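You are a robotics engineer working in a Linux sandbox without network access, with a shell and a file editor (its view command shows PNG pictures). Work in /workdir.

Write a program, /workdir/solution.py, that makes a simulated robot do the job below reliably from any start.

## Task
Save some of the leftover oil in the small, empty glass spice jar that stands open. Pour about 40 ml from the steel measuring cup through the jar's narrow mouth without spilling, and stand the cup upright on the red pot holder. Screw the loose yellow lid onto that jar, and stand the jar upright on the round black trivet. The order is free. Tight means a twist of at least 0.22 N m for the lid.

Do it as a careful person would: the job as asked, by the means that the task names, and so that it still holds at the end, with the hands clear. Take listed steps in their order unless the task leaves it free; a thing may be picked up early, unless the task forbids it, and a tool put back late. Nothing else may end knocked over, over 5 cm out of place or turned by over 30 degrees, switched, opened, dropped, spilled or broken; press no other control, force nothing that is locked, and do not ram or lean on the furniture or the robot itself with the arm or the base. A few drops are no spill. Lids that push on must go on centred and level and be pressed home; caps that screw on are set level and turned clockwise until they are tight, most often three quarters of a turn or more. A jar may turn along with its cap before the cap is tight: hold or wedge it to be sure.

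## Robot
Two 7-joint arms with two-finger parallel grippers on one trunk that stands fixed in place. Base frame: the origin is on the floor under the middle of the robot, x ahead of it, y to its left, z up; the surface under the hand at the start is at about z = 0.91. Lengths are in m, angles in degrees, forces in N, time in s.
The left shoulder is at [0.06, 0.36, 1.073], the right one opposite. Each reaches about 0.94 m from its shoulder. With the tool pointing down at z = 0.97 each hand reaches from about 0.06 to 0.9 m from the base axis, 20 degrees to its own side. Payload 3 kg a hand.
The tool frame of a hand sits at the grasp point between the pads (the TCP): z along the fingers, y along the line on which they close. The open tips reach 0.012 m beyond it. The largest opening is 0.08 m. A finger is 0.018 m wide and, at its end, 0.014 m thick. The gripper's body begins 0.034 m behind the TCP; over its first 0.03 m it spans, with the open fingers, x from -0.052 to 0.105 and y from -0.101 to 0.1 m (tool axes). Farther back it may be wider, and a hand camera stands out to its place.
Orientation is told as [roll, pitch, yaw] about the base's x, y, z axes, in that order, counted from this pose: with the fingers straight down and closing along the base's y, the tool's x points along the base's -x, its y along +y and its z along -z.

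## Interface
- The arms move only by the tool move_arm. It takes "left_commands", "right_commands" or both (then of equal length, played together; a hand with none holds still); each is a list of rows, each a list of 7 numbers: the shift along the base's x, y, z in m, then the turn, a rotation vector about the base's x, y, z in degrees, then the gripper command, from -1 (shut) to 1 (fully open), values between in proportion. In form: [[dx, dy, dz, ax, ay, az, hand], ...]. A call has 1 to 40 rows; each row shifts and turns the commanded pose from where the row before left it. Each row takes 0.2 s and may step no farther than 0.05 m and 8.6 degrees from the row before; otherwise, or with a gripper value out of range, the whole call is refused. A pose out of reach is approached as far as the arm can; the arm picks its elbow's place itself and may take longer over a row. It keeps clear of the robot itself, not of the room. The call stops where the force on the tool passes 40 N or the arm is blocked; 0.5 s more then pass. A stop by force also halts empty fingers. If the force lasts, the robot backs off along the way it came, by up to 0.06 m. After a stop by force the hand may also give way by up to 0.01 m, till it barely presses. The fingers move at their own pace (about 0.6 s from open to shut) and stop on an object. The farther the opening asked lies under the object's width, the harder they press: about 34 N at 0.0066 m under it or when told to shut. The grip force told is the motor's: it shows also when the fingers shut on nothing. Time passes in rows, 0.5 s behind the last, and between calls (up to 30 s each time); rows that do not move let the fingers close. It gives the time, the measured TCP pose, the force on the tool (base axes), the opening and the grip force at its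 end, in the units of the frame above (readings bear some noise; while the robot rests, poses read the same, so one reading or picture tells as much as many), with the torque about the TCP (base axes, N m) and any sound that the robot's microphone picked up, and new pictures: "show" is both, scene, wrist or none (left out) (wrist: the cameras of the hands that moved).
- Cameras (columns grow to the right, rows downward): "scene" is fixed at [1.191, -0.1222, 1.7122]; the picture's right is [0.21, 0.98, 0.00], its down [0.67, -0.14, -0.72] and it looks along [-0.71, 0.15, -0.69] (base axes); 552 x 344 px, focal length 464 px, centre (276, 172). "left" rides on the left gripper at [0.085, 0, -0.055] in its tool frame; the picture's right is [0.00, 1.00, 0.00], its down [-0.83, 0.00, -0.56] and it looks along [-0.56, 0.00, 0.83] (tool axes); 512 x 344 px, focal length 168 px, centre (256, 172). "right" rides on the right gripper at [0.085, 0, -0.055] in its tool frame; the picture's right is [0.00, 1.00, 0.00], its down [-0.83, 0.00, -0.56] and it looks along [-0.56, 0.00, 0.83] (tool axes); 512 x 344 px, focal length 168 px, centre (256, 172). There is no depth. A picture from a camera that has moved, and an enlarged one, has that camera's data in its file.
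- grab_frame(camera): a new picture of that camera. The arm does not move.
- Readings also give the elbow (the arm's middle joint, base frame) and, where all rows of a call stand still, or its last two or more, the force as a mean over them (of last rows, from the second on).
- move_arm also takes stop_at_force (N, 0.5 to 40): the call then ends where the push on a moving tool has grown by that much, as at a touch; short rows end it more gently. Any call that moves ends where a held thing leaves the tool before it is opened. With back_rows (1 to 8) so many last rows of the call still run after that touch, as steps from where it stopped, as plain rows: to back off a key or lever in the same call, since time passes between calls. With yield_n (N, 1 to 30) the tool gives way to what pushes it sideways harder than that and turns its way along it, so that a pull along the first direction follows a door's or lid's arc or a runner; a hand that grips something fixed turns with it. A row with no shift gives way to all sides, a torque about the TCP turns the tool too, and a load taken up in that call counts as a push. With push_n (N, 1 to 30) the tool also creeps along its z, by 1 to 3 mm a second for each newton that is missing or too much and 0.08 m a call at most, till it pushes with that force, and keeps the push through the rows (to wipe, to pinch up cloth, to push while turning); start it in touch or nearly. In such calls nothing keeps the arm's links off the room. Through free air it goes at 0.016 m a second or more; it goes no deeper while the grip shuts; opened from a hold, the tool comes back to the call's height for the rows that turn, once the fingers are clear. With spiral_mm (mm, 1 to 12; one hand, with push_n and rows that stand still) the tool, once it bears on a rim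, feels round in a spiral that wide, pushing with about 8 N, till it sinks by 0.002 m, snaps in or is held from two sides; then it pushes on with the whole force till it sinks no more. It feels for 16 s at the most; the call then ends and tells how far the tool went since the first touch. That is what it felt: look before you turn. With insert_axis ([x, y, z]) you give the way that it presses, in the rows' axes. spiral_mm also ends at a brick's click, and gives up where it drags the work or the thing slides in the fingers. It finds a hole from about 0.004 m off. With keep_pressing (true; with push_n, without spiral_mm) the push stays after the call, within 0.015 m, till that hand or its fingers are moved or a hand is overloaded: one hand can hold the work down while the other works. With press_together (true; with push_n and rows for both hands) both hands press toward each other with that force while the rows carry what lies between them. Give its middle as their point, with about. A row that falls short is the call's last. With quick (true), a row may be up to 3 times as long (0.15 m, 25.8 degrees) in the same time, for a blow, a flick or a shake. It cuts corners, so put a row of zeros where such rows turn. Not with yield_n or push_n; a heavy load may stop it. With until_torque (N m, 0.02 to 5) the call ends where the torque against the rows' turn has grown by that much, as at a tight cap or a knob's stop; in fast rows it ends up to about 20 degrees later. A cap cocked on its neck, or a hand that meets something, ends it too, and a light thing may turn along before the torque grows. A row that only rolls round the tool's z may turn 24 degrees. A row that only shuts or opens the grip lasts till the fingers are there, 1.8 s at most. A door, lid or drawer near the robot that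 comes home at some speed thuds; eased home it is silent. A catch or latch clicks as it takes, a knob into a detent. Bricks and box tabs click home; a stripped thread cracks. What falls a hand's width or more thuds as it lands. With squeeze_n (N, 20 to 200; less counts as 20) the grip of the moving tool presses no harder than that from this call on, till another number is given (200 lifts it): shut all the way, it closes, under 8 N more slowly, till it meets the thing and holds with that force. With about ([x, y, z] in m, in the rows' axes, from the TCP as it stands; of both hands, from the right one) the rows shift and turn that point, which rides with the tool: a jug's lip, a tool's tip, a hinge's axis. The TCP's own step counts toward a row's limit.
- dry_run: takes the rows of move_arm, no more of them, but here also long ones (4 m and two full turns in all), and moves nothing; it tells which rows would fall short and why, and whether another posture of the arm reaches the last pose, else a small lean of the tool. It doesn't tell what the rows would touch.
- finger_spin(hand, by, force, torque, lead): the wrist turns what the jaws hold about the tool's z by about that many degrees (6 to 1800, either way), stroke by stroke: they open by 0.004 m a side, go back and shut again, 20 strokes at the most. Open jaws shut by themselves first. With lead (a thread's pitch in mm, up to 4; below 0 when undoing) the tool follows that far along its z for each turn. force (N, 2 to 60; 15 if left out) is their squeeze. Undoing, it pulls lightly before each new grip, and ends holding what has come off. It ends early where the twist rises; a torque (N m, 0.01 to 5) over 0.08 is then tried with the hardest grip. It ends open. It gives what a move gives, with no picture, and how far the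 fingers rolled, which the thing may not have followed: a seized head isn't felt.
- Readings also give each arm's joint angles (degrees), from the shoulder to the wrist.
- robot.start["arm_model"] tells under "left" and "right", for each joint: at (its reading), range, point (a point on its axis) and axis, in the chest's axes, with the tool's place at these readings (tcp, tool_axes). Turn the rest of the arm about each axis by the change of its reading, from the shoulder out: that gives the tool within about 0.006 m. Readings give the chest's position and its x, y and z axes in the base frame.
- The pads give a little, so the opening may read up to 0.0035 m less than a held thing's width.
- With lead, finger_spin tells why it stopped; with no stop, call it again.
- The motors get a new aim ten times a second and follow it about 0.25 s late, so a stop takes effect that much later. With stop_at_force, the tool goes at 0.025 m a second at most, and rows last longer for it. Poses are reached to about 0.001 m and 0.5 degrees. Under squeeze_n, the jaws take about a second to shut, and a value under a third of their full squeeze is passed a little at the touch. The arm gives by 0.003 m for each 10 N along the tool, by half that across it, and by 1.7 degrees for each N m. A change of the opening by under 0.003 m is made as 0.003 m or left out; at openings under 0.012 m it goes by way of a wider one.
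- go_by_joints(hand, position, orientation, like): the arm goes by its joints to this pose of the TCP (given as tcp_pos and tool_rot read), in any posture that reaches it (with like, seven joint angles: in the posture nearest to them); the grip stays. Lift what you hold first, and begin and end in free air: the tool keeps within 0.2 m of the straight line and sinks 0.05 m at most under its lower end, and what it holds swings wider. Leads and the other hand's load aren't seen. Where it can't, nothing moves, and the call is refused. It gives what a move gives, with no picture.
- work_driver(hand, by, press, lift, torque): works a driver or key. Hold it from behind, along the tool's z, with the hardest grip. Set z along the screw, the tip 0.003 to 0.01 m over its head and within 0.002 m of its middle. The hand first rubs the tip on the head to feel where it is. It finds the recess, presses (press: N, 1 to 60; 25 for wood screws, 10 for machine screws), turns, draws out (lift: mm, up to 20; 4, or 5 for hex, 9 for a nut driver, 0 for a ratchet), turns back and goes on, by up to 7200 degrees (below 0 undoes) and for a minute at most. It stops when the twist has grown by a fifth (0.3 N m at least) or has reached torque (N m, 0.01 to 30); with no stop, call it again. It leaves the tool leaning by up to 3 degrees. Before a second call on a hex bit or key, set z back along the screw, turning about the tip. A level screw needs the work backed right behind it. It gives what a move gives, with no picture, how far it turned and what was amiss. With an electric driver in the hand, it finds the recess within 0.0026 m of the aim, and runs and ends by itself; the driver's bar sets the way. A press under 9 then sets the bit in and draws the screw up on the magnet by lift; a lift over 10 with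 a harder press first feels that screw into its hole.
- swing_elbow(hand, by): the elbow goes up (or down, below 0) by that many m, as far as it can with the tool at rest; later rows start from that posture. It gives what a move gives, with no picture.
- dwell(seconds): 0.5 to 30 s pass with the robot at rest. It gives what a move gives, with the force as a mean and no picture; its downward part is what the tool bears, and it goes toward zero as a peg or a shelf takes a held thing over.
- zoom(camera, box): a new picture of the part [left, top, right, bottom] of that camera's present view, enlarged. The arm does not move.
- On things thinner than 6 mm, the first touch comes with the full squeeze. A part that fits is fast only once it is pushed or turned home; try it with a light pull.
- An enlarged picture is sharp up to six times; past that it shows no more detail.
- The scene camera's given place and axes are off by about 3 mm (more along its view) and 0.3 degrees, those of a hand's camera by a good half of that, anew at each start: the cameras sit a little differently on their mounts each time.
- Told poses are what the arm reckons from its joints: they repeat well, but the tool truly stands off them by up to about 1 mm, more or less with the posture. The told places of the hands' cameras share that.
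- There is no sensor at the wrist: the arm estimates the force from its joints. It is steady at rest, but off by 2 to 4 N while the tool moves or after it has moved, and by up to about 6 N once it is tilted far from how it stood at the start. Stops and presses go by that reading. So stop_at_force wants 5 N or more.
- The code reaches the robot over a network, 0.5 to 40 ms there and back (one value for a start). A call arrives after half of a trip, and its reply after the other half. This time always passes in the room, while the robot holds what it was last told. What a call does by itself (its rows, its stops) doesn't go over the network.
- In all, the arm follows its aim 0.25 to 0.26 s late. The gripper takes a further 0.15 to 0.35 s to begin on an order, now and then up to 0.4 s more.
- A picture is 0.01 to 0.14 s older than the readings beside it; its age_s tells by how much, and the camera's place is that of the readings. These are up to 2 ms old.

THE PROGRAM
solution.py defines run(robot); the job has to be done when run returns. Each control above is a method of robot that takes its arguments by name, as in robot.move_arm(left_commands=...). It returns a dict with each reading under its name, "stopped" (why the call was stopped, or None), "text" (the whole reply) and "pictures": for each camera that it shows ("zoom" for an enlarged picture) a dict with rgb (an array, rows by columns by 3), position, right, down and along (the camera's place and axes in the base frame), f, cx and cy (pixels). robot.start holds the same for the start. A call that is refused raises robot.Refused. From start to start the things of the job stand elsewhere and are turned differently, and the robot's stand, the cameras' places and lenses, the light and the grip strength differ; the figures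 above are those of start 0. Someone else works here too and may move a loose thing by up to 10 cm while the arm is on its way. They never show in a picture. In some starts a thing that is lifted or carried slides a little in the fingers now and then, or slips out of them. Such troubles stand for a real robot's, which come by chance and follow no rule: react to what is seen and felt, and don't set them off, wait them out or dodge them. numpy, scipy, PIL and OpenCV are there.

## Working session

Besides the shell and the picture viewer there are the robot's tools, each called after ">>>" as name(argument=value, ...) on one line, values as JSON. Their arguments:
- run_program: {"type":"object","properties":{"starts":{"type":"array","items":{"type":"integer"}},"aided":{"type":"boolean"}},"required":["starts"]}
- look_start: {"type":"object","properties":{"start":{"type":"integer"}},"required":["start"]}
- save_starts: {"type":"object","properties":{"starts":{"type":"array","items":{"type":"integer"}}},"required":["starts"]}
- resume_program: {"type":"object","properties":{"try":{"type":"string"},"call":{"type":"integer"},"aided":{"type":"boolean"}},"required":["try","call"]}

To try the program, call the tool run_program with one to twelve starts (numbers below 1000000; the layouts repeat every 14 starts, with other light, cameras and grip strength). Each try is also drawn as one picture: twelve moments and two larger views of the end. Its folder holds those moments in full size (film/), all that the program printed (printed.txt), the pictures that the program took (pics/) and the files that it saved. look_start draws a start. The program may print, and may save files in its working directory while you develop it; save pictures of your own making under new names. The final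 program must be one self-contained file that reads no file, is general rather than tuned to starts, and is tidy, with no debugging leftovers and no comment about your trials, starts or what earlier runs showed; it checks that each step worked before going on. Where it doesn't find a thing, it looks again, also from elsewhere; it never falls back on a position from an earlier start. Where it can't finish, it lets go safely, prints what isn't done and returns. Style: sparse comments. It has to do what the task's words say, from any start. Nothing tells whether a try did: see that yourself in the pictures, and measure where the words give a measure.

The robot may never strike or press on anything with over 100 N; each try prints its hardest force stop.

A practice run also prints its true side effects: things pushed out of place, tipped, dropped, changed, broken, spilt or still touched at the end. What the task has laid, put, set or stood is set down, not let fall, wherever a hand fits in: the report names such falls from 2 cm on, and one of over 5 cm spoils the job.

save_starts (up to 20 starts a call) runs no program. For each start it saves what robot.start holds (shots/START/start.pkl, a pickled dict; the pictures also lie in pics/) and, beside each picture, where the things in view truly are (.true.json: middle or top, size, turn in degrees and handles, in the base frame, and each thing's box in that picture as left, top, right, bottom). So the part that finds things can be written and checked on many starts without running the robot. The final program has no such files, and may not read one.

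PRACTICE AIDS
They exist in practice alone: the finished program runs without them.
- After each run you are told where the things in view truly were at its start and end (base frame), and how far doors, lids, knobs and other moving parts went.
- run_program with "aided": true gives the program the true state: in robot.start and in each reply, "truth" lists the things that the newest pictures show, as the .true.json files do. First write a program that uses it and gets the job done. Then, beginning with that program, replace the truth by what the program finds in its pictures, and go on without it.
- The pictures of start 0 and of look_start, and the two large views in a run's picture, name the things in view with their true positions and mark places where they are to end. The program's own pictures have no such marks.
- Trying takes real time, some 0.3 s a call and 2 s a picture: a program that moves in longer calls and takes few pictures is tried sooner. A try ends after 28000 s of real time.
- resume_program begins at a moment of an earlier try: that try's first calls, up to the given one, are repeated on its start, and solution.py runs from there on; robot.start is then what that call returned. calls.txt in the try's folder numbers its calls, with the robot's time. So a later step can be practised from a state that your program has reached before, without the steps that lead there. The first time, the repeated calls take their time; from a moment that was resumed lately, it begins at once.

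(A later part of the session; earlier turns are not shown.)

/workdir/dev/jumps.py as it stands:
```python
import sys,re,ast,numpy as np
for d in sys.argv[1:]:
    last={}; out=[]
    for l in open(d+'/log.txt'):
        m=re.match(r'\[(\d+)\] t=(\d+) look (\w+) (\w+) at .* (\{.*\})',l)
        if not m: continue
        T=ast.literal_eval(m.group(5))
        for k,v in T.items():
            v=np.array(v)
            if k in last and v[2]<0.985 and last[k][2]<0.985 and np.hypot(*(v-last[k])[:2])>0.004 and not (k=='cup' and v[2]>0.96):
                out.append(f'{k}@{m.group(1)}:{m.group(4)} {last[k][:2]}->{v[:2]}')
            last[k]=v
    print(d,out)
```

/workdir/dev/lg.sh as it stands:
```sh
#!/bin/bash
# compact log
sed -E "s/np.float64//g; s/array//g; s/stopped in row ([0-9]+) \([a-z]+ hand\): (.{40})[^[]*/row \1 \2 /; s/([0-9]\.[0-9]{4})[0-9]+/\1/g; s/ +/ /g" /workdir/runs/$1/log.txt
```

>>> run_program(starts=[14,15,16,17,18,19,20,21,22,23,24,25], aided=true)

```text
start 14: the program ran to its end; ended at 431 s after 227 calls; force stops 0; side effects: none; picture: runs/028_start14/film.png
truly, at the start (base frame, m): measuring cup middle [0.466, -0.008, 0.936], turned -79.0 degrees; paprika jar middle [0.683, 0.045, 0.96], turned 35.0 degrees; pot holder middle [0.484, -0.272, 0.916], turned -13.0 degrees; trivet top [0.718, 0.281, 0.928], turned 23.0 degrees; lid middle [0.54, -0.43, 1.004], turned 90.0 degrees; lid middle [0.52, 0.12, 0.919], turned 90.0 degrees; oregano jar middle [0.54, -0.43, 0.96], turned 90.0 degrees
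truly, at the end (base frame, m): measuring cup middle [0.49, -0.237, 0.947], turned 74.0 degrees; paprika jar middle [0.717, 0.284, 0.978], turned -131.0 degrees; pot holder middle [0.484, -0.272, 0.916], turned -13.0 degrees; trivet top [0.718, 0.281, 0.928], turned 23.0 degrees; lid middle [0.54, -0.43, 1.004], turned 90.0 degrees; pepper mill middle [0.48, -0.65, 1.0], turned 90.0 degrees; salt shaker middle [0.53, -0.57, 0.954], turned 90.0 degrees; oregano jar middle [0.54, -0.43, 0.96], turned 90.0 degrees
truly, parts that move: heat dial turns from 0 (shut) to 180 (open) degrees: 0 at the start, 0 to 0 on the way, 0 at the end; kitchen timer's dial turns from 0 (shut) to 355 (open) degrees: 0 at the start, 0 to 0 on the way, 0 at the end
Done.

start 15: the program ran to its end; ended at 477 s after 257 calls; force stops 0; side effects: none; picture: runs/028_start15/film.png
truly, at the start (base frame, m): measuring cup middle [0.679, -0.052, 0.936], turned 1.0 degrees; paprika jar middle [0.525, 0.224, 0.96], turned -126.0 degrees; pot holder middle [0.58, -0.29, 0.916], turned 90.0 degrees; trivet top [0.754, 0.271, 0.928], turned 148.0 degrees; trivet middle [0.754, 0.271, 0.919], turned 148.0 degrees; lid middle [0.52, 0.12, 0.919], turned 90.0 degrees; bamboo chopping board middle [0.671, 0.622, 0.915], turned 93.0 degrees
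truly, at the end (base frame, m): measuring cup middle [0.6, -0.244, 0.947], turned 75.0 degrees; paprika jar middle [0.756, 0.267, 0.978], turned 33.0 degrees; pot holder middle [0.58, -0.29, 0.916], turned 90.0 degrees; trivet top [0.754, 0.271, 0.928], turned 148.0 degrees; lid middle [0.5, -0.75, 1.087], turned 90.0 degrees; lid middle [0.54, -0.43, 1.004], turned 90.0 degrees; pepper mill middle [0.48, -0.65, 1.0], turned 90.0 degrees; salt shaker middle [0.53, -0.57, 0.954], turned 90.0 degrees; oregano jar middle [0.54, -0.43, 0.96], turned 90.0 degrees; hot sauce bottle middle [0.5, -0.75, 1.001], turned 90.0 degrees
truly, parts that move: heat dial turns from 0 (shut) to 180 (open) degrees: 0 at the start, 0 to 0 on the way, 0 at the end; kitchen timer's dial turns from 0 (shut) to 355 (open) degrees: 0 at the start, 0 to 0 on the way, 0 at the end
Done.

start 16: the program ran to its end; ended at 421 s after 231 calls; force stops 0; side effects: none; picture: runs/028_start16/film.png
truly, at the start (base frame, m): measuring cup middle [0.684, -0.072, 0.936], turned -105.0 degrees; paprika jar middle [0.439, -0.032, 0.96], turned 164.0 degrees; pot holder middle [0.58, -0.34, 0.916], turned 90.0 degrees; trivet top [0.703, 0.206, 0.928], turned -98.0 degrees; trivet middle [0.703, 0.206, 0.919], turned -98.0 degrees; lid middle [0.52, 0.07, 0.919], turned 90.0 degrees; lid middle [0.54, -0.48, 1.004], turned 90.0 degrees; oregano jar middle [0.54, -0.48, 0.96], turned 90.0 degrees
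truly, at the end (base frame, m): measuring cup middle [0.6, -0.296, 0.947], turned 75.0 degrees; paprika jar middle [0.706, 0.208, 0.978], turned -41.0 degrees; pot holder middle [0.58, -0.34, 0.916], turned 90.0 degrees; trivet top [0.703, 0.206, 0.928], turned -98.0 degrees; lid middle [0.54, -0.48, 1.004], turned 90.0 degrees; pepper mill middle [0.48, -0.7, 1.0], turned 90.0 degrees; oregano jar middle [0.54, -0.48, 0.96], turned 90.0 degrees; salt shaker middle [0.53, -0.62, 0.954], turned 90.0 degrees
truly, parts that move: heat dial turns from 0 (shut) to 180 (open) degrees: 0 at the start, 0 to 0 on the way, 0 at the end; kitchen timer's dial turns from 0 (shut) to 355 (open) degrees: 0 at the start, 0 to 0 on the way, 0 at the end
Done.

start 17: the program ran to its end; ended at 485 s after 263 calls; force stops 0; side effects: none; picture: runs/028_start17/film.png
truly, at the start (base frame, m): measuring cup middle [0.406, 0.008, 0.936], turned 162.0 degrees; paprika jar middle [0.386, 0.151, 0.96], turned 133.0 degrees; pot holder middle [0.484, -0.213, 0.916], turned -17.0 degrees; trivet top [0.629, 0.232, 0.928], turned -59.0 degrees; lid middle [0.47, 0.12, 0.919], turned 90.0 degrees; trivet middle [0.629, 0.232, 0.919], turned -59.0 degrees; lid middle [0.49, -0.43, 1.004], turned 90.0 degrees; oregano jar middle [0.49, -0.43, 0.96], turned 90.0 degrees; bamboo chopping board middle [0.621, 0.623, 0.915], turned 93.0 degrees
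truly, at the end (base frame, m): measuring cup middle [0.486, -0.18, 0.946], turned 74.0 degrees; paprika jar middle [0.631, 0.232, 0.978], turned -88.0 degrees; pot holder middle [0.484, -0.213, 0.916], turned -17.0 degrees; trivet top [0.629, 0.232, 0.928], turned -59.0 degrees; lid middle [0.49, -0.43, 1.004], turned 90.0 degrees; pepper mill middle [0.43, -0.65, 1.0], turned 90.0 degrees; salt shaker middle [0.48, -0.57, 0.954], turned 90.0 degrees; oregano jar middle [0.49, -0.43, 0.96], turned 90.0 degrees
truly, parts that move: heat dial turns from 0 (shut) to 180 (open) degrees: 0 at the start, 0 to 0 on the way, 0 at the end; kitchen timer's dial turns from 0 (shut) to 355 (open) degrees: 0 at the start, 0 to 0 on the way, 0 at the end
Done.

start 18: the program ran to its end; ended at 411 s after 229 calls; force stops 0; side effects: none; picture: runs/028_start18/film.png
truly, at the start (base frame, m): measuring cup middle [0.442, 0.011, 0.936], turned 46.0 degrees; paprika jar middle [0.57, 0.062, 0.96], turned 164.0 degrees; pot holder middle [0.53, -0.24, 0.916], turned 90.0 degrees; trivet top [0.563, 0.347, 0.928], turned -110.0 degrees; trivet middle [0.563, 0.347, 0.919], turned -110.0 degrees; lid middle [0.49, -0.38, 1.004], turned 90.0 degrees
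truly, at the end (base frame, m): measuring cup middle [0.551, -0.197, 0.947], turned 75.0 degrees; paprika jar middle [0.564, 0.352, 0.978], turned -10.0 degrees; pot holder middle [0.53, -0.24, 0.916], turned 90.0 degrees; trivet top [0.563, 0.347, 0.928], turned -110.0 degrees; pepper mill middle [0.43, -0.6, 1.0], turned 90.0 degrees; lid middle [0.49, -0.38, 1.004], turned 90.0 degrees; salt shaker middle [0.48, -0.52, 0.954], turned 90.0 degrees; hot sauce bottle middle [0.45, -0.7, 1.001], turned 90.0 degrees; lid middle [0.564, 0.352, 1.022], turned 56.0 degrees; oregano jar middle [0.49, -0.38, 0.96], turned 90.0 degrees
truly, parts that move: heat dial turns from 0 (shut) to 180 (open) degrees: 0 at the start, 0 to 0 on the way, 0 at the end; kitchen timer's dial turns from 0 (shut) to 355 (open) degrees: 0 at the start, 0 to 0 on the way, 0 at the end
Done.

start 19: the program ran to its end; ended at 30 s after 27 calls; force stops 0; side effects: none; picture: runs/028_start19/film.png
truly, at the start (base frame, m): measuring cup middle [0.603, -0.022, 0.936], turned -140.0 degrees; paprika jar middle [0.794, 0.037, 0.96], turned -112.0 degrees; pot holder middle [0.63, -0.29, 0.916], turned 90.0 degrees; trivet top [0.729, 0.235, 0.928], turned -13.0 degrees; lid middle [0.59, -0.43, 1.004], turned 90.0 degrees; oregano jar middle [0.59, -0.43, 0.96], turned 90.0 degrees; lid middle [0.57, 0.12, 0.919], turned 90.0 degrees
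truly, at the end (base frame, m): measuring cup middle [0.603, -0.022, 0.936], turned -140.0 degrees; paprika jar middle [0.794, 0.037, 0.96], turned -112.0 degrees; pot holder middle [0.63, -0.29, 0.916], turned 90.0 degrees; trivet top [0.729, 0.235, 0.928], turned -13.0 degrees; lid middle [0.55, -0.75, 1.087], turned 90.0 degrees; pepper mill middle [0.53, -0.65, 1.0], turned 90.0 degrees; lid middle [0.59, -0.43, 1.004], turned 90.0 degrees; salt shaker middle [0.58, -0.57, 0.954], turned 90.0 degrees; oregano jar middle [0.59, -0.43, 0.96], turned 90.0 degrees; hot sauce bottle middle [0.55, -0.75, 1.001], turned 90.0 degrees
Trying again: the left hand did not get where it should.
Stopped: the left hand did not get where it should.
Not done: pouring the oil, standing the cup on the pot holder, screwing the lid on, standing the jar on the trivet.

start 20: the program ran to its end; ended at 464 s after 262 calls; force stops 0; side effects: none; picture: runs/028_start20/film.png
truly, at the start (base frame, m): measuring cup middle [0.455, -0.063, 0.936], turned -36.0 degrees; paprika jar middle [0.717, 0.169, 0.96], turned 18.0 degrees; pot holder middle [0.58, -0.29, 0.916], turned 90.0 degrees; trivet top [0.49, 0.274, 0.928], turned -156.0 degrees; lid middle [0.54, -0.43, 1.004], turned 90.0 degrees; oregano jar middle [0.54, -0.43, 0.96], turned 90.0 degrees; trivet middle [0.49, 0.274, 0.919], turned -156.0 degrees
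truly, at the end (base frame, m): measuring cup middle [0.601, -0.244, 0.947], turned 75.0 degrees; paprika jar middle [0.492, 0.271, 0.978], turned -161.0 degrees; pot holder middle [0.58, -0.29, 0.916], turned 90.0 degrees; trivet top [0.49, 0.274, 0.928], turned -156.0 degrees; lid middle [0.54, -0.43, 1.004], turned 90.0 degrees; pepper mill middle [0.48, -0.65, 1.0], turned 90.0 degrees; lid middle [0.492, 0.271, 1.022], turned 136.0 degrees; salt shaker middle [0.53, -0.57, 0.954], turned 90.0 degrees; oregano jar middle [0.54, -0.43, 0.96], turned 90.0 degrees
truly, parts that move: kitchen timer's dial turns from 0 (shut) to 355 (open) degrees: 0 at the start, 0 to 0 on the way, 0 at the end; heat dial turns from 0 (shut) to 180 (open) degrees: 0 at the start, 0 to 0 on the way, 0 at the end
Done.

start 21: the program ran to its end; ended at 427 s after 229 calls; force stops 0; side effects: none; picture: runs/028_start21/film.png
truly, at the start (base frame, m): measuring cup middle [0.551, -0.08, 0.936], turned -68.0 degrees; paprika jar middle [0.699, -0.009, 0.96], turned -30.0 degrees; pot holder middle [0.63, -0.29, 0.916], turned 90.0 degrees; trivet top [0.798, 0.217, 0.928], turned 83.0 degrees; lid middle [0.59, -0.43, 1.004], turned 90.0 degrees; oregano jar middle [0.59, -0.43, 0.96], turned 90.0 degrees; lid middle [0.57, 0.12, 0.919], turned 90.0 degrees
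truly, at the end (base frame, m): measuring cup middle [0.65, -0.246, 0.947], turned 75.0 degrees; paprika jar middle [0.777, 0.22, 0.978], turned 161.0 degrees; pot holder middle [0.63, -0.29, 0.916], turned 90.0 degrees; trivet top [0.798, 0.217, 0.928], turned 83.0 degrees; pepper mill middle [0.53, -0.65, 1.0], turned 90.0 degrees; lid middle [0.59, -0.43, 1.004], turned 90.0 degrees; salt shaker middle [0.58, -0.57, 0.954], turned 90.0 degrees; oregano jar middle [0.59, -0.43, 0.96], turned 90.0 degrees
truly, parts that move: heat dial turns from 0 (shut) to 180 (open) degrees: 0 at the start, 0 to 0 on the way, 0 at the end; kitchen timer's dial turns from 0 (shut) to 355 (open) degrees: 0 at the start, 0 to 0 on the way, 0 at the end
Done.

start 22: the program ran to its end; ended at 418 s after 227 calls; force stops 0; side effects: none; picture: runs/028_start22/film.png
truly, at the start (base frame, m): measuring cup middle [0.487, -0.132, 0.936], turned 3.0 degrees; paprika jar middle [0.564, 0.04, 0.96], turned -96.0 degrees; pot holder middle [0.58, -0.29, 0.916], turned 90.0 degrees; trivet top [0.623, 0.274, 0.928], turned 152.0 degrees; trivet middle [0.623, 0.274, 0.919], turned 152.0 degrees; lid middle [0.54, -0.43, 1.004], turned 90.0 degrees; lid middle [0.52, 0.12, 0.919], turned 90.0 degrees; oregano jar middle [0.54, -0.43, 0.96], turned 90.0 degrees
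truly, at the end (base frame, m): measuring cup middle [0.603, -0.249, 0.947], turned 75.0 degrees; paprika jar middle [0.632, 0.274, 0.978], turned 66.0 degrees; pot holder middle [0.58, -0.29, 0.916], turned 90.0 degrees; trivet top [0.623, 0.274, 0.928], turned 152.0 degrees; lid middle [0.5, -0.75, 1.087], turned 90.0 degrees; lid middle [0.54, -0.43, 1.004], turned 90.0 degrees; pepper mill middle [0.48, -0.65, 1.0], turned 90.0 degrees; salt shaker middle [0.53, -0.57, 0.954], turned 90.0 degrees; oregano jar middle [0.54, -0.43, 0.96], turned 90.0 degrees; hot sauce bottle middle [0.5, -0.75, 1.001], turned 90.0 degrees
truly, parts that move: heat dial turns from 0 (shut) to 180 (open) degrees: 0 at the start, 0 to 0 on the way, 0 at the end; kitchen timer's dial turns from 0 (shut) to 355 (open) degrees: 0 at the start, 0 to 0 on the way, 0 at the end
Done.

start 23: the program ran to its end; ended at 451 s after 255 calls; force stops 0; side effects: none; picture: runs/028_start23/film.png
truly, at the start (base frame, m): measuring cup middle [0.441, -0.02, 0.936], turned -75.0 degrees; paprika jar middle [0.553, 0.009, 0.96], turned 10.0 degrees; pot holder middle [0.58, -0.24, 0.916], turned 90.0 degrees; trivet top [0.715, 0.293, 0.928], turned 10.0 degrees; lid middle [0.54, -0.38, 1.004], turned 90.0 degrees; oregano jar middle [0.54, -0.38, 0.96], turned 90.0 degrees; lid middle [0.52, 0.17, 0.919], turned 90.0 degrees; salt shaker middle [0.53, -0.52, 0.954], turned 90.0 degrees; glass lid middle [0.765, -0.47, 0.949], turned 115.0 degrees
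truly, at the end (base frame, m): measuring cup middle [0.599, -0.195, 0.947], turned 75.0 degrees; paprika jar middle [0.713, 0.296, 0.978], turned -162.0 degrees; pot holder middle [0.58, -0.24, 0.916], turned 90.0 degrees; trivet top [0.715, 0.293, 0.928], turned 10.0 degrees; pepper mill middle [0.48, -0.6, 1.0], turned 90.0 degrees; lid middle [0.54, -0.38, 1.004], turned 90.0 degrees; salt shaker middle [0.53, -0.52, 0.954], turned 90.0 degrees; oregano jar middle [0.54, -0.38, 0.96], turned 90.0 degrees
truly, parts that move: heat dial turns from 0 (shut) to 180 (open) degrees: 0 at the start, 0 to 0 on the way, 0 at the end; kitchen timer's dial turns from 0 (shut) to 355 (open) degrees: 0 at the start, 0 to 0 on the way, 0 at the end
Done.

start 24: the program ran to its end; ended at 456 s after 259 calls; force stops 0; side effects: none; picture: runs/028_start24/film.png
truly, at the start (base frame, m): measuring cup middle [0.583, -0.082, 0.936], turned -122.0 degrees; paprika jar middle [0.758, -0.015, 0.96], turned -18.0 degrees; pot holder middle [0.63, -0.29, 0.916], turned 90.0 degrees; trivet top [0.77, 0.26, 0.928], turned 64.0 degrees; lid middle [0.57, 0.12, 0.919], turned 90.0 degrees; lid middle [0.59, -0.43, 1.004], turned 90.0 degrees
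truly, at the end (base frame, m): measuring cup middle [0.648, -0.245, 0.947], turned 75.0 degrees; paprika jar middle [0.77, 0.257, 0.978], turned 167.0 degrees; pot holder middle [0.63, -0.29, 0.916], turned 90.0 degrees; trivet top [0.77, 0.26, 0.928], turned 64.0 degrees; pepper mill middle [0.53, -0.65, 1.0], turned 90.0 degrees; lid middle [0.59, -0.43, 1.004], turned 90.0 degrees; salt shaker middle [0.58, -0.57, 0.954], turned 90.0 degrees; oregano jar middle [0.59, -0.43, 0.96], turned 90.0 degrees
truly, parts that move: heat dial turns from 0 (shut) to 180 (open) degrees: 0 at the start, 0 to 0 on the way, 0 at the end; kitchen timer's dial turns from 0 (shut) to 355 (open) degrees: 0 at the start, 0 to 0 on the way, 0 at the end
Done.

start 25: the program ran to its end; ended at 515 s after 301 calls; force stops 0; side effects: none; picture: runs/028_start25/film.png
truly, at the start (base frame, m): measuring cup middle [0.659, -0.057, 0.936], turned 105.0 degrees; paprika jar middle [0.768, 0.04, 0.96], turned -100.0 degrees; pot holder middle [0.63, -0.29, 0.916], turned 90.0 degrees; trivet top [0.747, 0.253, 0.928], turned 71.0 degrees; lid middle [0.59, -0.43, 1.004], turned 90.0 degrees; lid middle [0.57, 0.12, 0.919], turned 90.0 degrees; trivet middle [0.747, 0.253, 0.919], turned 71.0 degrees; oregano jar middle [0.59, -0.43, 0.96], turned 90.0 degrees
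truly, at the end (base frame, m): measuring cup middle [0.648, -0.246, 0.947], turned 75.0 degrees; paprika jar middle [0.753, 0.254, 0.978], turned 78.0 degrees; pot holder middle [0.63, -0.29, 0.916], turned 90.0 degrees; trivet top [0.747, 0.253, 0.928], turned 71.0 degrees; lid middle [0.55, -0.75, 1.087], turned 90.0 degrees; pepper mill middle [0.53, -0.65, 1.0], turned 90.0 degrees; lid middle [0.59, -0.43, 1.004], turned 90.0 degrees; salt shaker middle [0.58, -0.57, 0.954], turned 90.0 degrees; oregano jar middle [0.59, -0.43, 0.96], turned 90.0 degrees; hot sauce bottle middle [0.55, -0.75, 1.001], turned 90.0 degrees
truly, parts that move: heat dial turns from 0 (shut) to 180 (open) degrees: 0 at the start, 0 to 0 on the way, 0 at the end; kitchen timer's dial turns from 0 (shut) to 355 (open) degrees: 0 at the start, 0 to 0 on the way, 0 at the end
Done.
```

```bash
cd /workdir; bash dev/lg.sh 028_start19 | cut -c1-260; cat runs/028_start19/calls.txt | cut -c1-200
```

```text
 candidates ['pad'] -> [(0.9450, ([ 0.6375, -0.285 ])), (0.5573, ([ 0.68 , -0.3125])), (0.5333, ([ 0.68 , -0.2575]))]
 candidates ['trivet'] -> [(0.9011, ([0.725, 0.23 ])), (0.2741, ([ 0.8225, -0.475 ])), (0.1804, ([0.775, 0.23 ]))]
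 candidates ['cup'] -> [(0.8953, ([0.635, 0.005])), (0.4678, ([ 0.3625, -0.105 ])), (0.4437, ([0.6075, 0.4275]))]
 candidates ['jar'] -> [(0.5694, ([ 0.7725, -0.4475])), (0.5686, ([0.81 , 0.0375])), (0.5329, ([0.42 , 0.2725]))]
 candidates ['lid'] -> [(0.8931, ([0.565 , 0.1175])), (0.6176, ([ 0.645, -0. ])), (0.3485, ([ 0.9125, -0.3925]))]
>> find ['jar']
 ~ swing right [ 11 -22 8 108 3 94 19] -> [-31 -40 0 121 0 98 -31] [ 0.3297 -0.5201 1.2999] yaw 0 want 0 t=9
 ~ swing left [ 8 -22 10 108 3 94 18] -> [ 47 32 4 51 -2 95 -157] [ 0.5079 -0.1782 1.21 ] yaw -209 want -209 t=14
[001] t=17 look left inspect at [ 0.5077 -0.1781 1.1098] yaw -208 q [ 48 27 2 74 -1 78 -157] elb [0.2 0.19 1.32] {'cup': [0.603, -0.022, 0.936, -140.0, 0], 'jar': [0.794, 0.037, 0.96, -112.0, 0], 'lid': [0.57, 0.12, 0.919, 90.0, 0]}
 fit_jar [0.04] -> (0.0, ([ 0.7299, -0.4901, 0.91 ]))
[002] t=19 look left inspect at [ 0.4768 -0.202 1.1106] yaw -212 q [ 50 27 4 74 -1 78 -157] elb [0.2 0.19 1.32] {'cup': [0.603, -0.022, 0.936, -140.0, 0], 'jar': [0.794, 0.037, 0.96, -112.0, 0], 'lid': [0.57, 0.12, 0.919, 90.0, 0]}
 fit_jar [0.04] -> (0.0, ([ 0.6873, -0.5327, 0.91 ]))
[003] t=20 look left guesses at [ 0.4768 -0.202 1.1106] yaw -212 q [ 50 27 4 74 -1 78 -157] elb [0.2 0.19 1.32] {'cup': [0.603, -0.022, 0.936, -140.0, 0], 'jar': [0.794, 0.037, 0.96, -112.0, 0], 'lid': [0.57, 0.12, 0.919, 90.0, 0]}
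 candidates ['jar'] -> [(-1.0, ([ 0.22, -0.62])), (-1.0, ([ 0.22, -0.62])), (-1.0, ([ 0.22, -0.62]))]
TROUBLE go_by_joints was refused: it found no way there; nothing moved
 ~ swing left [ 50 27 4 74 -1 78 -157] -> [ 50 31 5 52 -2 95 -157] [ 0.4767 -0.2019 1.2101] yaw -212 want -241 t=22
 !! left move_arm None ['left hand out of reach, approached as far as the arm can: row 10 (row 10: the arm would meet the other arm; short by 0.015 m and 1.0 degrees)'] [ 0.1944 -0.3172 1.1224] 0.0799
 !! left move_arm None ['left hand out of reach, approached as far as the arm can: row 1 (row 1: the arm would meet the other arm; short by 0.024 m and 2.0 degrees)'] [ 0.1946 -0.3171 1.1227] 0.0799
 !! left move_arm None ['left hand out of reach, approached as far as the arm can: row 1 (row 1: the arm would meet the other arm; short by 0.024 m and 2.0 degrees)'] [ 0.1946 -0.3171 1.1227] 0.0799
TROUBLE the left hand did not get where it should
>> let_go []
 . right open_to [0.08] {} at [ 0.3299 -0.52 1.2999] yaw -0.2 w 0.0799 g 0.0 F [-0.5 0.2 0.6] Tz 0.03 0.06 t=26
 . left open_to [0.08] {} at [ 0.1946 -0.3171 1.1227] yaw -236.7 w 0.0799 g 0.0 F [ 0.6 0.5 -0.3] Tz 0.02 0.06 t=27
 !! left move_arm None ['left hand out of reach, approached as far as the arm can: row 2 (row 2: the arm would meet the other arm; short by 0.017 m and 0.0 degrees)'] [ 0.1936 -0.3173 1.164 ] 0.0799
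 !! left move_arm None ['left hand out of reach, approached as far as the arm can: row 1 (row 1: the arm would meet the other arm; short by 0.023 m and 0.0 degrees)'] [ 0.1941 -0.3171 1.1641] 0.0799
 !! left move_arm None ['left hand out of reach, approached as far as the arm can: row 1 (row 1: the arm would meet the other arm; short by 0.023 m and 0.0 degrees)'] [ 0.194 -0.3171 1.1641] 0.0799
TROUBLE the left hand did not get where it should
1 1.2 s move_arm
2 2.8 s move_arm
3 3.8 s dwell
4 3.8 s grab_frame
5 4.9 s dwell
6 4.9 s grab_frame
7 8.9 s go_by_joints
8 9.7 s move_arm
9 14.5 s go_by_joints
10 15.6 s move_arm
11 16.6 s dwell
12 16.6 s zoom
13 17.8 s move_arm
14 18.8 s dwell
15 18.8 s zoom
16 20.1 s dwell
17 20.1 s grab_frame
18 21.8 s move_arm
19 24.3 s move_arm
20 25.0 s move_arm
21 25.7 s move_arm
22 26.4 s move_arm
23 27.2 s move_arm
24 28.1 s move_arm
25 28.8 s move_arm
26 29.5 s move_arm
```

```bash
cd /workdir; for d in runs/028_*; do echo == $d; grep -E "TROUBLE|!!|IN_JAR|fit_jar_oil" $d/log.txt | sed -E "s/np.float64//g" | cut -c1-200; done; python dev/jumps.py runs/028_*
```

```text
== runs/028_start14
IN_JAR by cup 39.499999999999986
      fit_jar_oil [] -> (0.7869754367404513, (40.20610278064217))
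   !! left move_arm stopped in row 3 (left hand): the force on the tool changed by as much as was asked; the commanded pose now lies on the row's line, as far along as the tool got [] [0.6819 0.0436 1
   !! left move_arm stopped in row 8 (left hand): the force on the tool changed by as much as was asked; the commanded pose now lies on the row's line, as far along as the tool got [] [0.7181 0.2825 1
== runs/028_start15
   !! left move_arm stopped in row 3 (left hand): the force on the tool changed by as much as was asked; the commanded pose now lies on the row's line, as far along as the tool got [] [0.6498 0.1596 1
IN_JAR by cup 39.500000000000014
      fit_jar_oil [] -> (0.793361579047309, (40.20610278064217))
   !! left move_arm stopped in row 3 (left hand): the force on the tool changed by as much as was asked; the commanded pose now lies on the row's line, as far along as the tool got [] [0.6496 0.1589 1
   !! left move_arm stopped in row 7 (left hand): the force on the tool changed by as much as was asked; the commanded pose now lies on the row's line, as far along as the tool got [] [0.7557 0.2667 1
== runs/028_start16
IN_JAR by cup 39.500000000000014
      fit_jar_oil [] -> (0.7370129903157552, (41.22397880040526))
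   !! left move_arm stopped in row 3 (left hand): the force on the tool changed by as much as was asked; the commanded pose now lies on the row's line, as far along as the tool got [] [ 0.4376 -0.0325
   !! left move_arm stopped in row 7 (left hand): the force on the tool changed by as much as was asked; the commanded pose now lies on the row's line, as far along as the tool got [] [0.7056 0.21   1
== runs/028_start17
   !! left move_arm stopped in row 6 (left hand): the force on the tool changed by as much as was asked; the commanded pose now lies on the row's line, as far along as the tool got [] [0.5805 0.0495 1
   !! right move_arm None ['right hand out of reach, approached as far as the arm can: row 1 (row 1: the arm is stretched; short by 0.008 m and 0.0 degrees)'] [0.628  0.098  1.0731] 0.0169
IN_JAR by cup 39.500000000000036
      fit_jar_oil [] -> (0.767997063530816, (42.7507928300499))
   !! left move_arm stopped in row 3 (left hand): the force on the tool changed by as much as was asked; the commanded pose now lies on the row's line, as far along as the tool got [] [0.5801 0.0492 1
   !! left move_arm stopped in row 7 (left hand): the force on the tool changed by as much as was asked; the commanded pose now lies on the row's line, as far along as the tool got [] [0.6332 0.2323 1
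== runs/028_start18
IN_JAR by cup 39.500000000000014
      fit_jar_oil [] -> (0.7715588887532552, (40.20610278064217))
   !! left move_arm stopped in row 3 (left hand): the force on the tool changed by as much as was asked; the commanded pose now lies on the row's line, as far along as the tool got [] [0.5697 0.0618 1
   !! left move_arm stopped in row 8 (left hand): the force on the tool changed by as much as was asked; the commanded pose now lies on the row's line, as far along as the tool got [] [0.565  0.3502 1
== runs/028_start19
TROUBLE go_by_joints was refused: it found no way there; nothing moved
   !! left move_arm None ['left hand out of reach, approached as far as the arm can: row 10 (row 10: the arm would meet the other arm; short by 0.015 m and 1.0 degrees)'] [ 0.1944 -0.3172  1.1224] 0.0
   !! left move_arm None ['left hand out of reach, approached as far as the arm can: row 1 (row 1: the arm would meet the other arm; short by 0.024 m and 2.0 degrees)'] [ 0.1946 -0.3171  1.1227] 0.079
   !! left move_arm None ['left hand out of reach, approached as far as the arm can: row 1 (row 1: the arm would meet the other arm; short by 0.024 m and 2.0 degrees)'] [ 0.1946 -0.3171  1.1227] 0.079
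TROUBLE the left hand did not get where it should
   !! left move_arm None ['left hand out of reach, approached as far as the arm can: row 2 (row 2: the arm would meet the other arm; short by 0.017 m and 0.0 degrees)'] [ 0.1936 -0.3173  1.164 ] 0.079
   !! left move_arm None ['left hand out of reach, approached as far as the arm can: row 1 (row 1: the arm would meet the other arm; short by 0.023 m and 0.0 degrees)'] [ 0.1941 -0.3171  1.1641] 0.079
   !! left move_arm None ['left hand out of reach, approached as far as the arm can: row 1 (row 1: the arm would meet the other arm; short by 0.023 m and 0.0 degrees)'] [ 0.194  -0.3171  1.1641] 0.079
TROUBLE the left hand did not get where it should
== runs/028_start20
IN_JAR by cup 39.50000000000001
      fit_jar_oil [] -> (0.802628411187066, (41.22397880040526))
   !! left move_arm stopped in row 3 (left hand): the force on the tool changed by as much as was asked; the commanded pose now lies on the row's line, as far along as the tool got [] [0.6893 0.1493 1
   !! left move_arm stopped in row 7 (left hand): the force on the tool changed by as much as was asked; the commanded pose now lies on the row's line, as far along as the tool got [] [0.4932 0.2727 1
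== runs/028_start21
IN_JAR by cup 39.500000000000014
      fit_jar_oil [] -> (0.8184277004665799, (40.715040790523716))
   !! left move_arm stopped in row 3 (left hand): the force on the tool changed by as much as was asked; the commanded pose now lies on the row's line, as far along as the tool got [] [ 0.6978 -0.0086
   !! left move_arm stopped in row 7 (left hand): the force on the tool changed by as much as was asked; the commanded pose now lies on the row's line, as far along as the tool got [] [0.7771 0.2213 1
== runs/028_start22
IN_JAR by cup 39.50000000000002
      fit_jar_oil [] -> (0.83058107164171, (38.17035074111598))
   !! left move_arm stopped in row 3 (left hand): the force on the tool changed by as much as was asked; the commanded pose now lies on the row's line, as far along as the tool got [] [0.5625 0.0396 1
   !! left move_arm stopped in row 7 (left hand): the force on the tool changed by as much as was asked; the commanded pose now lies on the row's line, as far along as the tool got [] [0.6258 0.2753 1
== runs/028_start23
   !! left move_arm stopped in row 3 (left hand): the force on the tool changed by as much as was asked; the commanded pose now lies on the row's line, as far along as the tool got [] [0.6001 0.0097 1
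IN_JAR by cup 39.500000000000014
      fit_jar_oil [] -> (0.8092878553602431, (39.188226760879076))
   !! left move_arm stopped in row 3 (left hand): the force on the tool changed by as much as was asked; the commanded pose now lies on the row's line, as far along as the tool got [] [0.599  0.01   1
   !! left move_arm stopped in row 8 (left hand): the force on the tool changed by as much as was asked; the commanded pose now lies on the row's line, as far along as the tool got [] [0.7158 0.2942 1
== runs/028_start24
   !! left move_arm stopped in row 3 (left hand): the force on the tool changed by as much as was asked; the commanded pose now lies on the row's line, as far along as the tool got [] [0.7003 0.0395 1
IN_JAR by cup 39.49999999999999
      fit_jar_oil [] -> (0.8151498582628038, (39.69716477076062))
   !! left move_arm stopped in row 3 (left hand): the force on the tool changed by as much as was asked; the commanded pose now lies on the row's line, as far along as the tool got [] [0.6987 0.0385 1
   !! left move_arm stopped in row 8 (left hand): the force on the tool changed by as much as was asked; the commanded pose now lies on the row's line, as far along as the tool got [] [0.7701 0.2572 1
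== runs/028_start25
   !! left move_arm stopped in row 3 (left hand): the force on the tool changed by as much as was asked; the commanded pose now lies on the row's line, as far along as the tool got [] [0.7102 0.0896 1
IN_JAR by cup 39.500000000000014
      fit_jar_oil [] -> (0.7381580776638454, (39.188226760879076))
   !! left move_arm stopped in row 3 (left hand): the force on the tool changed by as much as was asked; the commanded pose now lies on the row's line, as far along as the tool got [] [0.7083 0.0891 1
   !! left move_arm stopped in row 8 (left hand): the force on the tool changed by as much as was asked; the commanded pose now lies on the row's line, as far along as the tool got [] [0.7507 0.255  1
runs/028_start14 []
runs/028_start15 ['jar@006:inspect [0.525 0.224]->[0.65 0.16]']
runs/028_start16 []
runs/028_start17 ['jar@006:inspect [0.386 0.151]->[0.581 0.05 ]']
runs/028_start18 []
runs/028_start19 []
runs/028_start20 ['jar@006:inspect [0.717 0.169]->[0.69  0.151]']
runs/028_start21 []
runs/028_start22 []
runs/028_start23 ['jar@006:inspect [0.553 0.009]->[0.6  0.01]']
runs/028_start24 ['jar@007:inspect [ 0.758 -0.015]->[0.7   0.039]']
runs/028_start25 ['jar@015:inspect [0.768 0.04 ]->[0.71 0.09]']
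```

```bash
cd /workdir; bash dev/lg.sh 028_start20 | head -50 | cut -c1-300; echo; bash dev/lg.sh 028_start25 | head -70 | cut -c1-300
```

```text
 candidates ['pad'] -> [(0.9485, ([ 0.59 , -0.285])), (0.5515, ([ 0.5525, -0.32 ])), (0.5487, ([ 0.6275, -0.32 ]))]
 candidates ['trivet'] -> [(0.8570, ([0.4875, 0.2675])), (0.2763, ([ 0.7875, -0.48 ])), (0.2054, ([ 0.3 , -0.2125]))]
 candidates ['cup'] -> [(0.9026, ([ 0.4225, -0.04 ])), (0.4520, ([0.515, 0.265])), (0.4480, ([ 0.345 , -0.1025]))]
 candidates ['jar'] -> [(0.9669, ([0.72, 0.17])), (0.6648, ([ 0.9175, -0.22 ])), (0.5561, ([ 0.5075, -0.36 ]))]
 candidates ['lid'] -> [(0.9656, ([0.5175, 0.1175])), (0.4684, ([ 0.425 , -0.0425])), (0.2583, ([ 0.865 , -0.3925]))]
>> find ['jar']
 ~ swing right [ 13 -22 6 108 2 94 19] -> [-30 -40 0 121 0 98 -30] [ 0.3296 -0.5203 1.2995] yaw 0 want -0 t=8
[001] t=16 look left inspect at [0.6357 0.1645 1.1103] yaw -176 q [ 17 9 2 101 0 70 -156] elb [0.18 0.32 1.37] {'cup': [0.455, -0.063, 0.936, -36.0, 0], 'jar': [0.717, 0.169, 0.96, 18.0, 0], 'lid': [0.52, 0.12, 0.919, 90.0, 0]}
 fit_jar [0.04] -> (0.9979, ([0.7167, 0.1686, 0.91 ]))
<< find [0.7167 0.1686 0.91 ]
>> find ['cup']
 ~ swing left [ 17 9 2 101 0 70 -156] -> [ -27 -40 -2 121 -1 98 -158] [0.3298 0.5197 1.3001] yaw -130 want -129 t=19
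 ~ swing right [-30 -40 0 121 0 98 -30] -> [ 40 -14 1 113 0 80 41] [ 0.4226 -0.0395 1.2097] yaw 0 want 0 t=23
[002] t=25 look right inspect at [ 0.4222 -0.0405 1.1507] yaw 0 q [ 39 -13 1 122 0 71 41] elb [ 0.06 -0.36 1.4 ] {'cup': [0.455, -0.063, 0.936, -36.0, 0], 'jar': [0.717, 0.169, 0.96, 18.0, 0], 'lid': [0.52, 0.12, 0.919, 90.0, 0]}
 fit_cup [0.04] -> (0.9009, ([ 0.4213, -0.039 , 0.91 ]))
<< find [ 0.4213 -0.039 0.91 ]
>> make_room []
>> find ['jar']
 ~ swing right [ 39 -13 1 122 0 71 41] -> [-31 -40 0 121 0 98 -30] [ 0.33 -0.5199 1.3001] yaw 0 want 0 t=28
 ~ swing left [ -27 -39 -1 121 -1 99 -158] -> [ 9 8 10 87 -1 84 -156] [0.6316 0.1628 1.2094] yaw -176 want -176 t=31
[003] t=34 look left inspect at [0.6321 0.1631 1.1102] yaw -176 q [ 9 8 10 101 -1 69 -156] elb [0.18 0.32 1.37] {'cup': [0.455, -0.063, 0.936, -36.0, 0], 'jar': [0.717, 0.169, 0.96, 18.0, 0], 'lid': [0.52, 0.12, 0.919, 90.0, 0]}
 fit_jar [0.04] -> (0.9982, ([0.7168, 0.1688, 0.91 ]))
<< find [0.7168 0.1688 0.91 ]
>> free_spot []
<< free_spot (([0.69, 0.15, 0.91]), (0.006))
>> take_jar []
[004] t=36 look left take_jar at [0.7166 0.169 1.092 ] yaw -176 q [ 13 24 3 82 -1 73 -159] elb [0.26 0.31 1.33] {'cup': [0.455, -0.063, 0.936, -36.0, 0], 'jar': [0.717, 0.169, 0.96, 18.0, 0], 'lid': [0.52, 0.12, 0.919, 90.0, 0]}
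 fit_jar [] -> (0.8945, ([0.7167, 0.1685, 0.91 ]))
[005] t=40 look left take_jar at [0.7172 0.1681 1.0427] yaw -176 q [ 13 25 3 87 -1 67 -158] elb [0.26 0.31 1.32] {'cup': [0.455, -0.063, 0.936, -36.0, 0], 'jar': [0.717, 0.169, 0.96, 18.0, 0], 'lid': [0.52, 0.12, 0.919, 90.0, 0]}
 fit_jar [] -> (0.7494, ([0.7168, 0.1682, 0.91 ]))
 . left open_to [0.0] {} at [0.7166 0.168 1.0014] yaw -176.2 w 0.0346 g 27.9 F [-2.6 -0.1 2.1] Tz 0.17 0.02 t=44
 . left lower [0.998] {'force': 5} at [0.6897 0.1506 1.0013] yaw -176.2 w 0.0344 g 27.9 F [-1.2 1.4 3.6] Tz -0.15 0.02 t=48
 . left open_to [0.08] {} at [0.6897 0.1506 1.0013] yaw -176.2 w 0.0796 g 0.0 F [-0.5 0.9 0.2] Tz -0.16 0.03 t=51
>> find ['jar']
[006] t=55 look left inspect at [0.6046 0.1485 1.1094] yaw -179 q [ 14 4 7 106 0 68 -156] elb [0.16 0.32 1.38] {'cup': [0.455, -0.063, 0.936, -36.0, 0], 'jar': [0.69, 0.151, 0.96, 18.0, 0], 'lid': [0.52, 0.12, 0.919, 90.0, 0]}
 fit_jar [0.04] -> (0.9975, ([0.6901, 0.151 , 0.91 ]))
<< find [0.6901 0.151 0.91 ]
>> take_cup []
 ~ swing left [ 14 4 7 106 0 68 -156] -> [ -27 -40 -1 121 -1 98 -158] [0.3296 0.5202 1.3005] yaw -129 want -129 t=59
 . right open_to [0.05] {} at [ 0.3301 -0.5201 1.3001] yaw 0.0 w 0.0500 g 0.0 F [ 0.8 0.4 -0.5] Tz 0.09 0.04 t=60
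 ~ swing right [-31 -40 0 121 0 98 -30] -> [ 33 -11 1 111 0 80 71] [ 0.4651 -0.0705 1.2104] yaw -36 want -36 t=64
[007] t=66 look right take_cup at [ 0.465 -0.0707 1.0797] yaw -36 q [ 32 -8 2 127 0 61 71] elb [ 0.08 -0.34 1.4 ] {'cup': [0.455, -0.063, 0.936, -36.0, 0], 'jar': [0.69, 0.151, 0.96, 18.0, 0], 'lid': [0.52, 0.12, 0.919, 90.0, 0]}
 fit_cup [0.03] -> (0.9350, ([ 0.421 , -0.0388, 0.91 ]))
 . right lower [0.995] {} at [ 0.4647 -0.0706 0.9945] yaw -36.0 w 0.0500 g 0.0 F [-0.5 0. -1.1] Tz 0.07 0.08 t=71
[008] t=72 look right take_cup at [ 0.4647 -0.0705 0.9948] yaw -36 q [ 32 -2 3 134 0 48 71] elb [ 0.11 -0.32 1.39] {'cup': [0.455, -0.063, 0.936, -36.0, 0], 'jar': [0.69, 0.151, 0.96, 18.0, 0], 'lid': [0.52, 0.12, 0.919, 90.0, 0]}
 fit_cup [0.03] -> (0.8854, ([ 0.4205, -0.0388, 0.91 ]))
 . right lower [0.959] {} at [ 0.4639 -0.071 0.9592] yaw -36.0 w 0.0500 g 0.1 F [ 1.1 -0.1 -1.1] Tz 0.06 0.1 t=75
[009] t=76 look right take_cup at [ 0.464 -0.0709 0.9594] yaw -36 q [ 32 0 3 135 0 43 71] elb [ 0.13 -0.31 1.39] {'cup': [0.455, -0.063, 0.936, -36.0, 0], 'jar': [0.69, 0.151, 0.96, 18.0, 0], 'lid': [0.52, 0.12, 0.919, 90.0, 0]}
 fit_cup [0.01] -> (0.9669, ([ 0.4208, -0.0378, 0.91 ]))
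 . right open_to [0.0] {} at [ 0.464 -0.0708 0.9594] yaw -36.0 w 0.0168 g 27.5 F [ 1.1 0.4 -1.1] Tz 0.07 0.07 t=77

 candidates ['pad'] -> [(0.9409, ([ 0.6375, -0.285 ])), (0.5435, ([ 0.68 , -0.3125])), (0.5329, ([ 0.68 , -0.2575]))]
 candidates ['trivet'] -> [(0.9148, ([0.7425, 0.25 ])), (0.2548, ([ 0.82 , -0.475])), (0.1753, ([ 0.7725, -0.495 ]))]
 candidates ['cup'] -> [(0.8373, ([ 0.6725, -0.1 ])), (0.4554, ([0.695, 0.205])), (0.4473, ([0.6 , 0.44]))]
 candidates ['jar'] -> [(0.5634, ([ 0.5525, -0.4075])), (0.5605, ([0.42, 0.28])), (0.5192, ([0.76, 0.04]))]
 candidates ['lid'] -> [(0.9152, ([0.5675, 0.1175])), (0.6714, ([ 0.685 , -0.1075])), (0.3096, ([ 0.9125, -0.3925]))]
>> find ['jar']
 ~ swing right [ 9 -22 10 108 3 94 18] -> [-31 -40 0 121 0 98 -30] [ 0.3296 -0.5202 1.2996] yaw 0 want -0 t=8
 ~ swing left [ 9 -22 9 108 3 94 18] -> [ 57 32 4 51 -2 96 -156] [ 0.4173 -0.2422 1.21 ] yaw -217 want -217 t=14
[001] t=16 look left inspect at [ 0.4174 -0.2418 1.1097] yaw -218 q [ 55 27 5 74 -2 77 -157] elb [0.18 0.18 1.32] {'cup': [0.659, -0.057, 0.936, 105.0, 0], 'jar': [0.768, 0.04, 0.96, -100.0, 0], 'lid': [0.57, 0.12, 0.919, 90.0, 0]}
 fit_jar [0.04] -> (0.0, ([ 0.5099, -0.4501, 0.91 ]))
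[002] t=18 look left inspect at [ 0.3781 -0.2628 1.1101] yaw -221 q [ 59 27 4 74 -2 78 -156] elb [0.16 0.17 1.32] {'cup': [0.659, -0.057, 0.936, 105.0, 0], 'jar': [0.768, 0.04, 0.96, -100.0, 0]}
 fit_jar [0.04] -> (0.0, ([ 0.4673, -0.4927, 0.91 ]))
[003] t=20 look left guesses at [ 0.3781 -0.2628 1.1102] yaw -221 q [ 59 27 4 74 -2 78 -156] elb [0.16 0.17 1.32] {'cup': [0.659, -0.057, 0.936, 105.0, 0], 'jar': [0.768, 0.04, 0.96, -100.0, 0]}
 candidates ['jar'] -> [(0.1716, ([ 0.44, -0.36])), (0.1647, ([ 0.4975, -0.2925])), (-1.0, ([ 0.22, -0.62]))]
[004] t=22 look left inspect at [ 0.362 -0.2716 1.1101] yaw -222 q [ 60 27 5 74 -2 78 -156] elb [0.16 0.17 1.31] {'cup': [0.659, -0.057, 0.936, 105.0, 0], 'jar': [0.768, 0.04, 0.96, -100.0, 0]}
 fit_jar [0.04] -> (0.0381, ([ 0.4142, -0.3572, 0.91 ]))
[005] t=24 look left inspect at [ 0.3451 -0.2802 1.1098] yaw -224 q [ 61 27 6 74 -2 78 -156] elb [0.16 0.16 1.31] {'cup': [0.659, -0.057, 0.936, 105.0, 0], 'jar': [0.768, 0.04, 0.96, -100.0, 0]}
 fit_jar [0.04] -> (0.0, ([ 0.4356, -0.3648, 0.91 ]))
 ~ swing left [ 61 27 6 74 -2 78 -156] -> [ 21 -22 0 107 0 94 22] [0.4497 0.2004 1.3004] yaw -0 want 0 t=30
[006] t=32 look left guesses at [0.4499 0.1999 1.3002] yaw -0 q [ 21 -22 0 107 0 94 22] elb [0.02 0.38 1.4 ] {'cup': [0.659, -0.057, 0.936, 105.0, 0], 'jar': [0.768, 0.04, 0.96, -100.0, 0], 'lid': [0.57, 0.12, 0.919, 90.0, 0]}
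 ~ swing left [ 21 -22 0 107 0 94 22] -> [41 11 -1 70 0 98 39] [ 0.5201 -0.0201 1.2998] yaw 0 want 0 t=34
[007] t=35 look left guesses at [ 0.52 -0.0199 1.2999] yaw 0 q [41 11 -1 70 0 98 39] elb [0.17 0.27 1.37] {'cup': [0.659, -0.057, 0.936, 105.0, 0], 'jar': [0.768, 0.04, 0.96, -100.0, 0], 'lid': [0.57, 0.12, 0.919, 90.0, 0]}
 candidates ['jar'] -> [(0.8461, ([ 0.5625, -0.3625])), (0.7806, ([0.76 , 0.0425])), (0.5615, ([ 0.685, -0.485]))]
 ~ swing left [41 11 -1 70 0 98 39] -> [ 55 32 3 51 -1 96 -157] [ 0.4389 -0.2288 1.21 ] yaw -215 want -215 t=42
[008] t=44 look left inspect at [ 0.4379 -0.2289 1.1101] yaw -215 q [ 54 27 4 74 -2 77 -156] elb [0.18 0.18 1.32] {'cup': [0.659, -0.057, 0.936, 105.0, 0], 'jar': [0.768, 0.04, 0.96, -100.0, 0], 'lid': [0.57, 0.12, 0.919, 90.0, 0]}
 fit_jar [0.04] -> (0.0, ([ 0.5199, -0.4051, 0.91 ]))
[009] t=46 look left inspect at [ 0.3993 -0.2518 1.1102] yaw -219 q [ 56 27 6 74 -2 77 -156] elb [0.17 0.17 1.32] {'cup': [0.659, -0.057, 0.936, 105.0, 0], 'jar': [0.768, 0.04, 0.96, -100.0, 0]}
 fit_jar [0.04] -> (0.0, ([ 0.4773, -0.4477, 0.91 ]))
 ~ swing left [ 56 27 6 74 -2 77 -156] -> [ 28 28 -1 57 0 93 -157] [0.6753 0.0474 1.2092] yaw -184 want -184 t=50
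[010] t=52 look left inspect at [0.6754 0.0504 1.1108] yaw -184 q [ 27 25 0 78 0 76 -157] elb [0.25 0.27 1.32] {'cup': [0.659, -0.057, 0.936, 105.0, 0], 'jar': [0.768, 0.04, 0.96, -100.0, 0], 'lid': [0.57, 0.12, 0.919, 90.0, 0]}
 fit_jar [0.04] -> (0.9759, ([0.7677, 0.0402, 0.91 ]))
<< find [0.7677 0.0402 0.91 ]
>> find ['cup']
 ~ swing left [ 27 25 0 78 0 76 -157] -> [ -27 -40 -1 121 -1 98 -158] [0.33 0.52 1.2999] yaw -129 want -129 t=56
 ~ swing right [-30 -40 0 121 0 98 -30] -> [24 21 -2 69 1 89 22] [ 0.6724 -0.1006 1.2096] yaw -0 want -0 t=60
[011] t=62 look right inspect at [ 0.6727 -0.1003 1.1506] yaw -0 q [24 20 -2 79 0 80 22] elb [ 0.23 -0.28 1.34] {'cup': [0.659, -0.057, 0.936, 105.0, 0], 'jar': [0.768, 0.04, 0.96, -100.0, 0], 'lid': [0.57, 0.12, 0.919, 90.0, 0]}
 fit_cup [0.04] -> (0.9146, ([ 0.671 , -0.0978, 0.91 ]))
<< find [ 0.671 -0.0978 0.91 ]
>> make_room []
>> find ['jar']
 ~ swing right [24 20 -2 79 0 80 22] -> [-31 -40 0 121 0 98 -31] [ 0.3294 -0.5201 1.2998] yaw 0 want -0 t=67
 ~ swing left [ -27 -40 -2 121 -1 98 -158] -> [ 23 31 4 54 -2 94 -156] [0.6828 0.0472 1.2098] yaw -184 want -184 t=71
[012] t=74 look left inspect at [0.683 0.0459 1.1104] yaw -184 q [ 25 27 1 75 -1 77 -156] elb [0.26 0.26 1.32] {'cup': [0.659, -0.057, 0.936, 105.0, 0], 'jar': [0.768, 0.04, 0.96, -100.0, 0], 'lid': [0.57, 0.12, 0.919, 90.0, 0]}
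 fit_jar [0.04] -> (0.9851, ([0.7673, 0.0403, 0.91 ]))
<< find [0.7673 0.0403 0.91 ]
>> free_spot []
<< free_spot (([0.71, 0.09, 0.91]), (0.006))
>> take_jar []
[013] t=77 look left take_jar at [0.7493 0.0484 1.0898] yaw -204 q [ 21 31 4 74 -3 61 -178] elb [0.28 0.27 1.3 ] {'cup': [0.659, -0.057, 0.936, 105.0, 0], 'jar': [0.768, 0.04, 0.96, -100.0, 0], 'lid': [0.57, 0.12, 0.919, 90.0, 0]}
 fit_jar [] -> (0.9325, ([0.7671, 0.0403, 0.91 ]))
[014] t=80 look left take_jar at [0.7594 0.0435 1.0406] yaw -204 q [ 20 35 5 75 -3 56 -178] elb [0.29 0.26 1.28] {'cup': [0.659, -0.057, 0.936, 105.0, 0], 'jar': [0.768, 0.04, 0.96, -100.0, 0], 'lid': [0.57, 0.12, 0.919, 90.0, 0]}
 fit_jar [] -> (0.9421, ([0.7678, 0.0401, 0.91 ]))
 . left open_to [0.0] {} at [0.7682 0.0401 1.004 ] yaw -204.4 w 0.0333 g 34.4 F [-0.5 1.9 2.1] Tz 0.14 0.05 t=84
 !! left move_arm row 3 the force on the tool changed by as much [] [0.7102 0.0896 1.0055] 0.0323
 . left lower [0.998] {'force': 5} at [0.7102 0.0896 1.0055] yaw -204.4 w 0.0323 g 30.6 F [-0.7 1. -1.4] Tz 0.24 -0.03 t=90
 . left open_to [0.08] {} at [0.7101 0.0896 1.0055] yaw -204.4 w 0.0800 g 0.0 F [-0.5 0.7 -1.5] Tz 0.22 -0.03 t=93
>> find ['jar']
[015] t=98 look left inspect at [0.6246 0.094 1.11 ] yaw -183 q [ 21 11 4 97 -1 70 -156] elb [0.19 0.3 1.37] {'cup': [0.659, -0.057, 0.936, 105.0, 0], 'jar': [0.71, 0.09, 0.96, -100.0, 0], 'lid': [0.57, 0.12, 0.919, 90.0, 0]}
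 fit_jar [0.04] -> (0.9915, ([0.7093, 0.0897, 0.91 ]))
<< find [0.7093 0.0897 0.91 ]
>> take_cup []
 ~ swing left [ 21 11 4 97 -1 70 -156] -> [ -27 -40 -2 121 -1 98 -158] [0.3297 0.5197 1.3 ] yaw -129 want -129 t=101
 . right open_to [0.05] {} at [ 0.3307 -0.5199 1.2999] yaw -0.4 w 0.0499 g 0.1 F [-0.1 0.8 -0.5] Tz 0.07 0.04 t=103
 ~ swing right [-31 -40 0 121 0 98 -30] -> [ 26 23 2 65 -1 91 -77] [ 0.6557 -0.0462 1.2101] yaw 106 want 106 t=106
[016] t=110 look right take_cup at [ 0.6562 -0.046 1.0797] yaw 106 q [ 25 22 3 87 -1 70 -77] elb [ 0.24 -0.27 1.33] {'cup': [0.659, -0.057, 0.936, 105.0, 0], 'jar': [0.71, 0.09, 0.96, -100.0, 0], 'lid': [0.57, 0.12, 0.919, 90.0, 0]}
 fit_cup [0.03] -> (0.9512, ([ 0.67 , -0.0975, 0.91 ]))
 . right lower [0.995] {} at [ 0.6559 -0.0453 0.9952] yaw 106.0 w 0.0499 g 0.0 F [ 0.7 1.3 -1.2] Tz -0.01 0.2 t=114
[017] t=115 look right take_cup at [ 0.6558 -0.0451 0.9951] yaw 106 q [ 26 25 1 94 0 59 -78] elb [ 0.25 -0.26 1.32] {'cup': [0.659, -0.057, 0.936, 105.0, 0], 'jar': [0.71, 0.09, 0.96, -100.0, 0], 'lid': [0.57, 0.12, 0.919, 90.0, 0]}
 fit_cup [0.03] -> (0.9755, ([ 0.67 , -0.0983, 0.91 ]))
 . right lower [0.959] {} at [ 0.6551 -0.0461 0.9589] yaw 106.0 w 0.0499 g 0.1 F [1.2 1.5 0.6] Tz 0.01 0.13 t=118
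```

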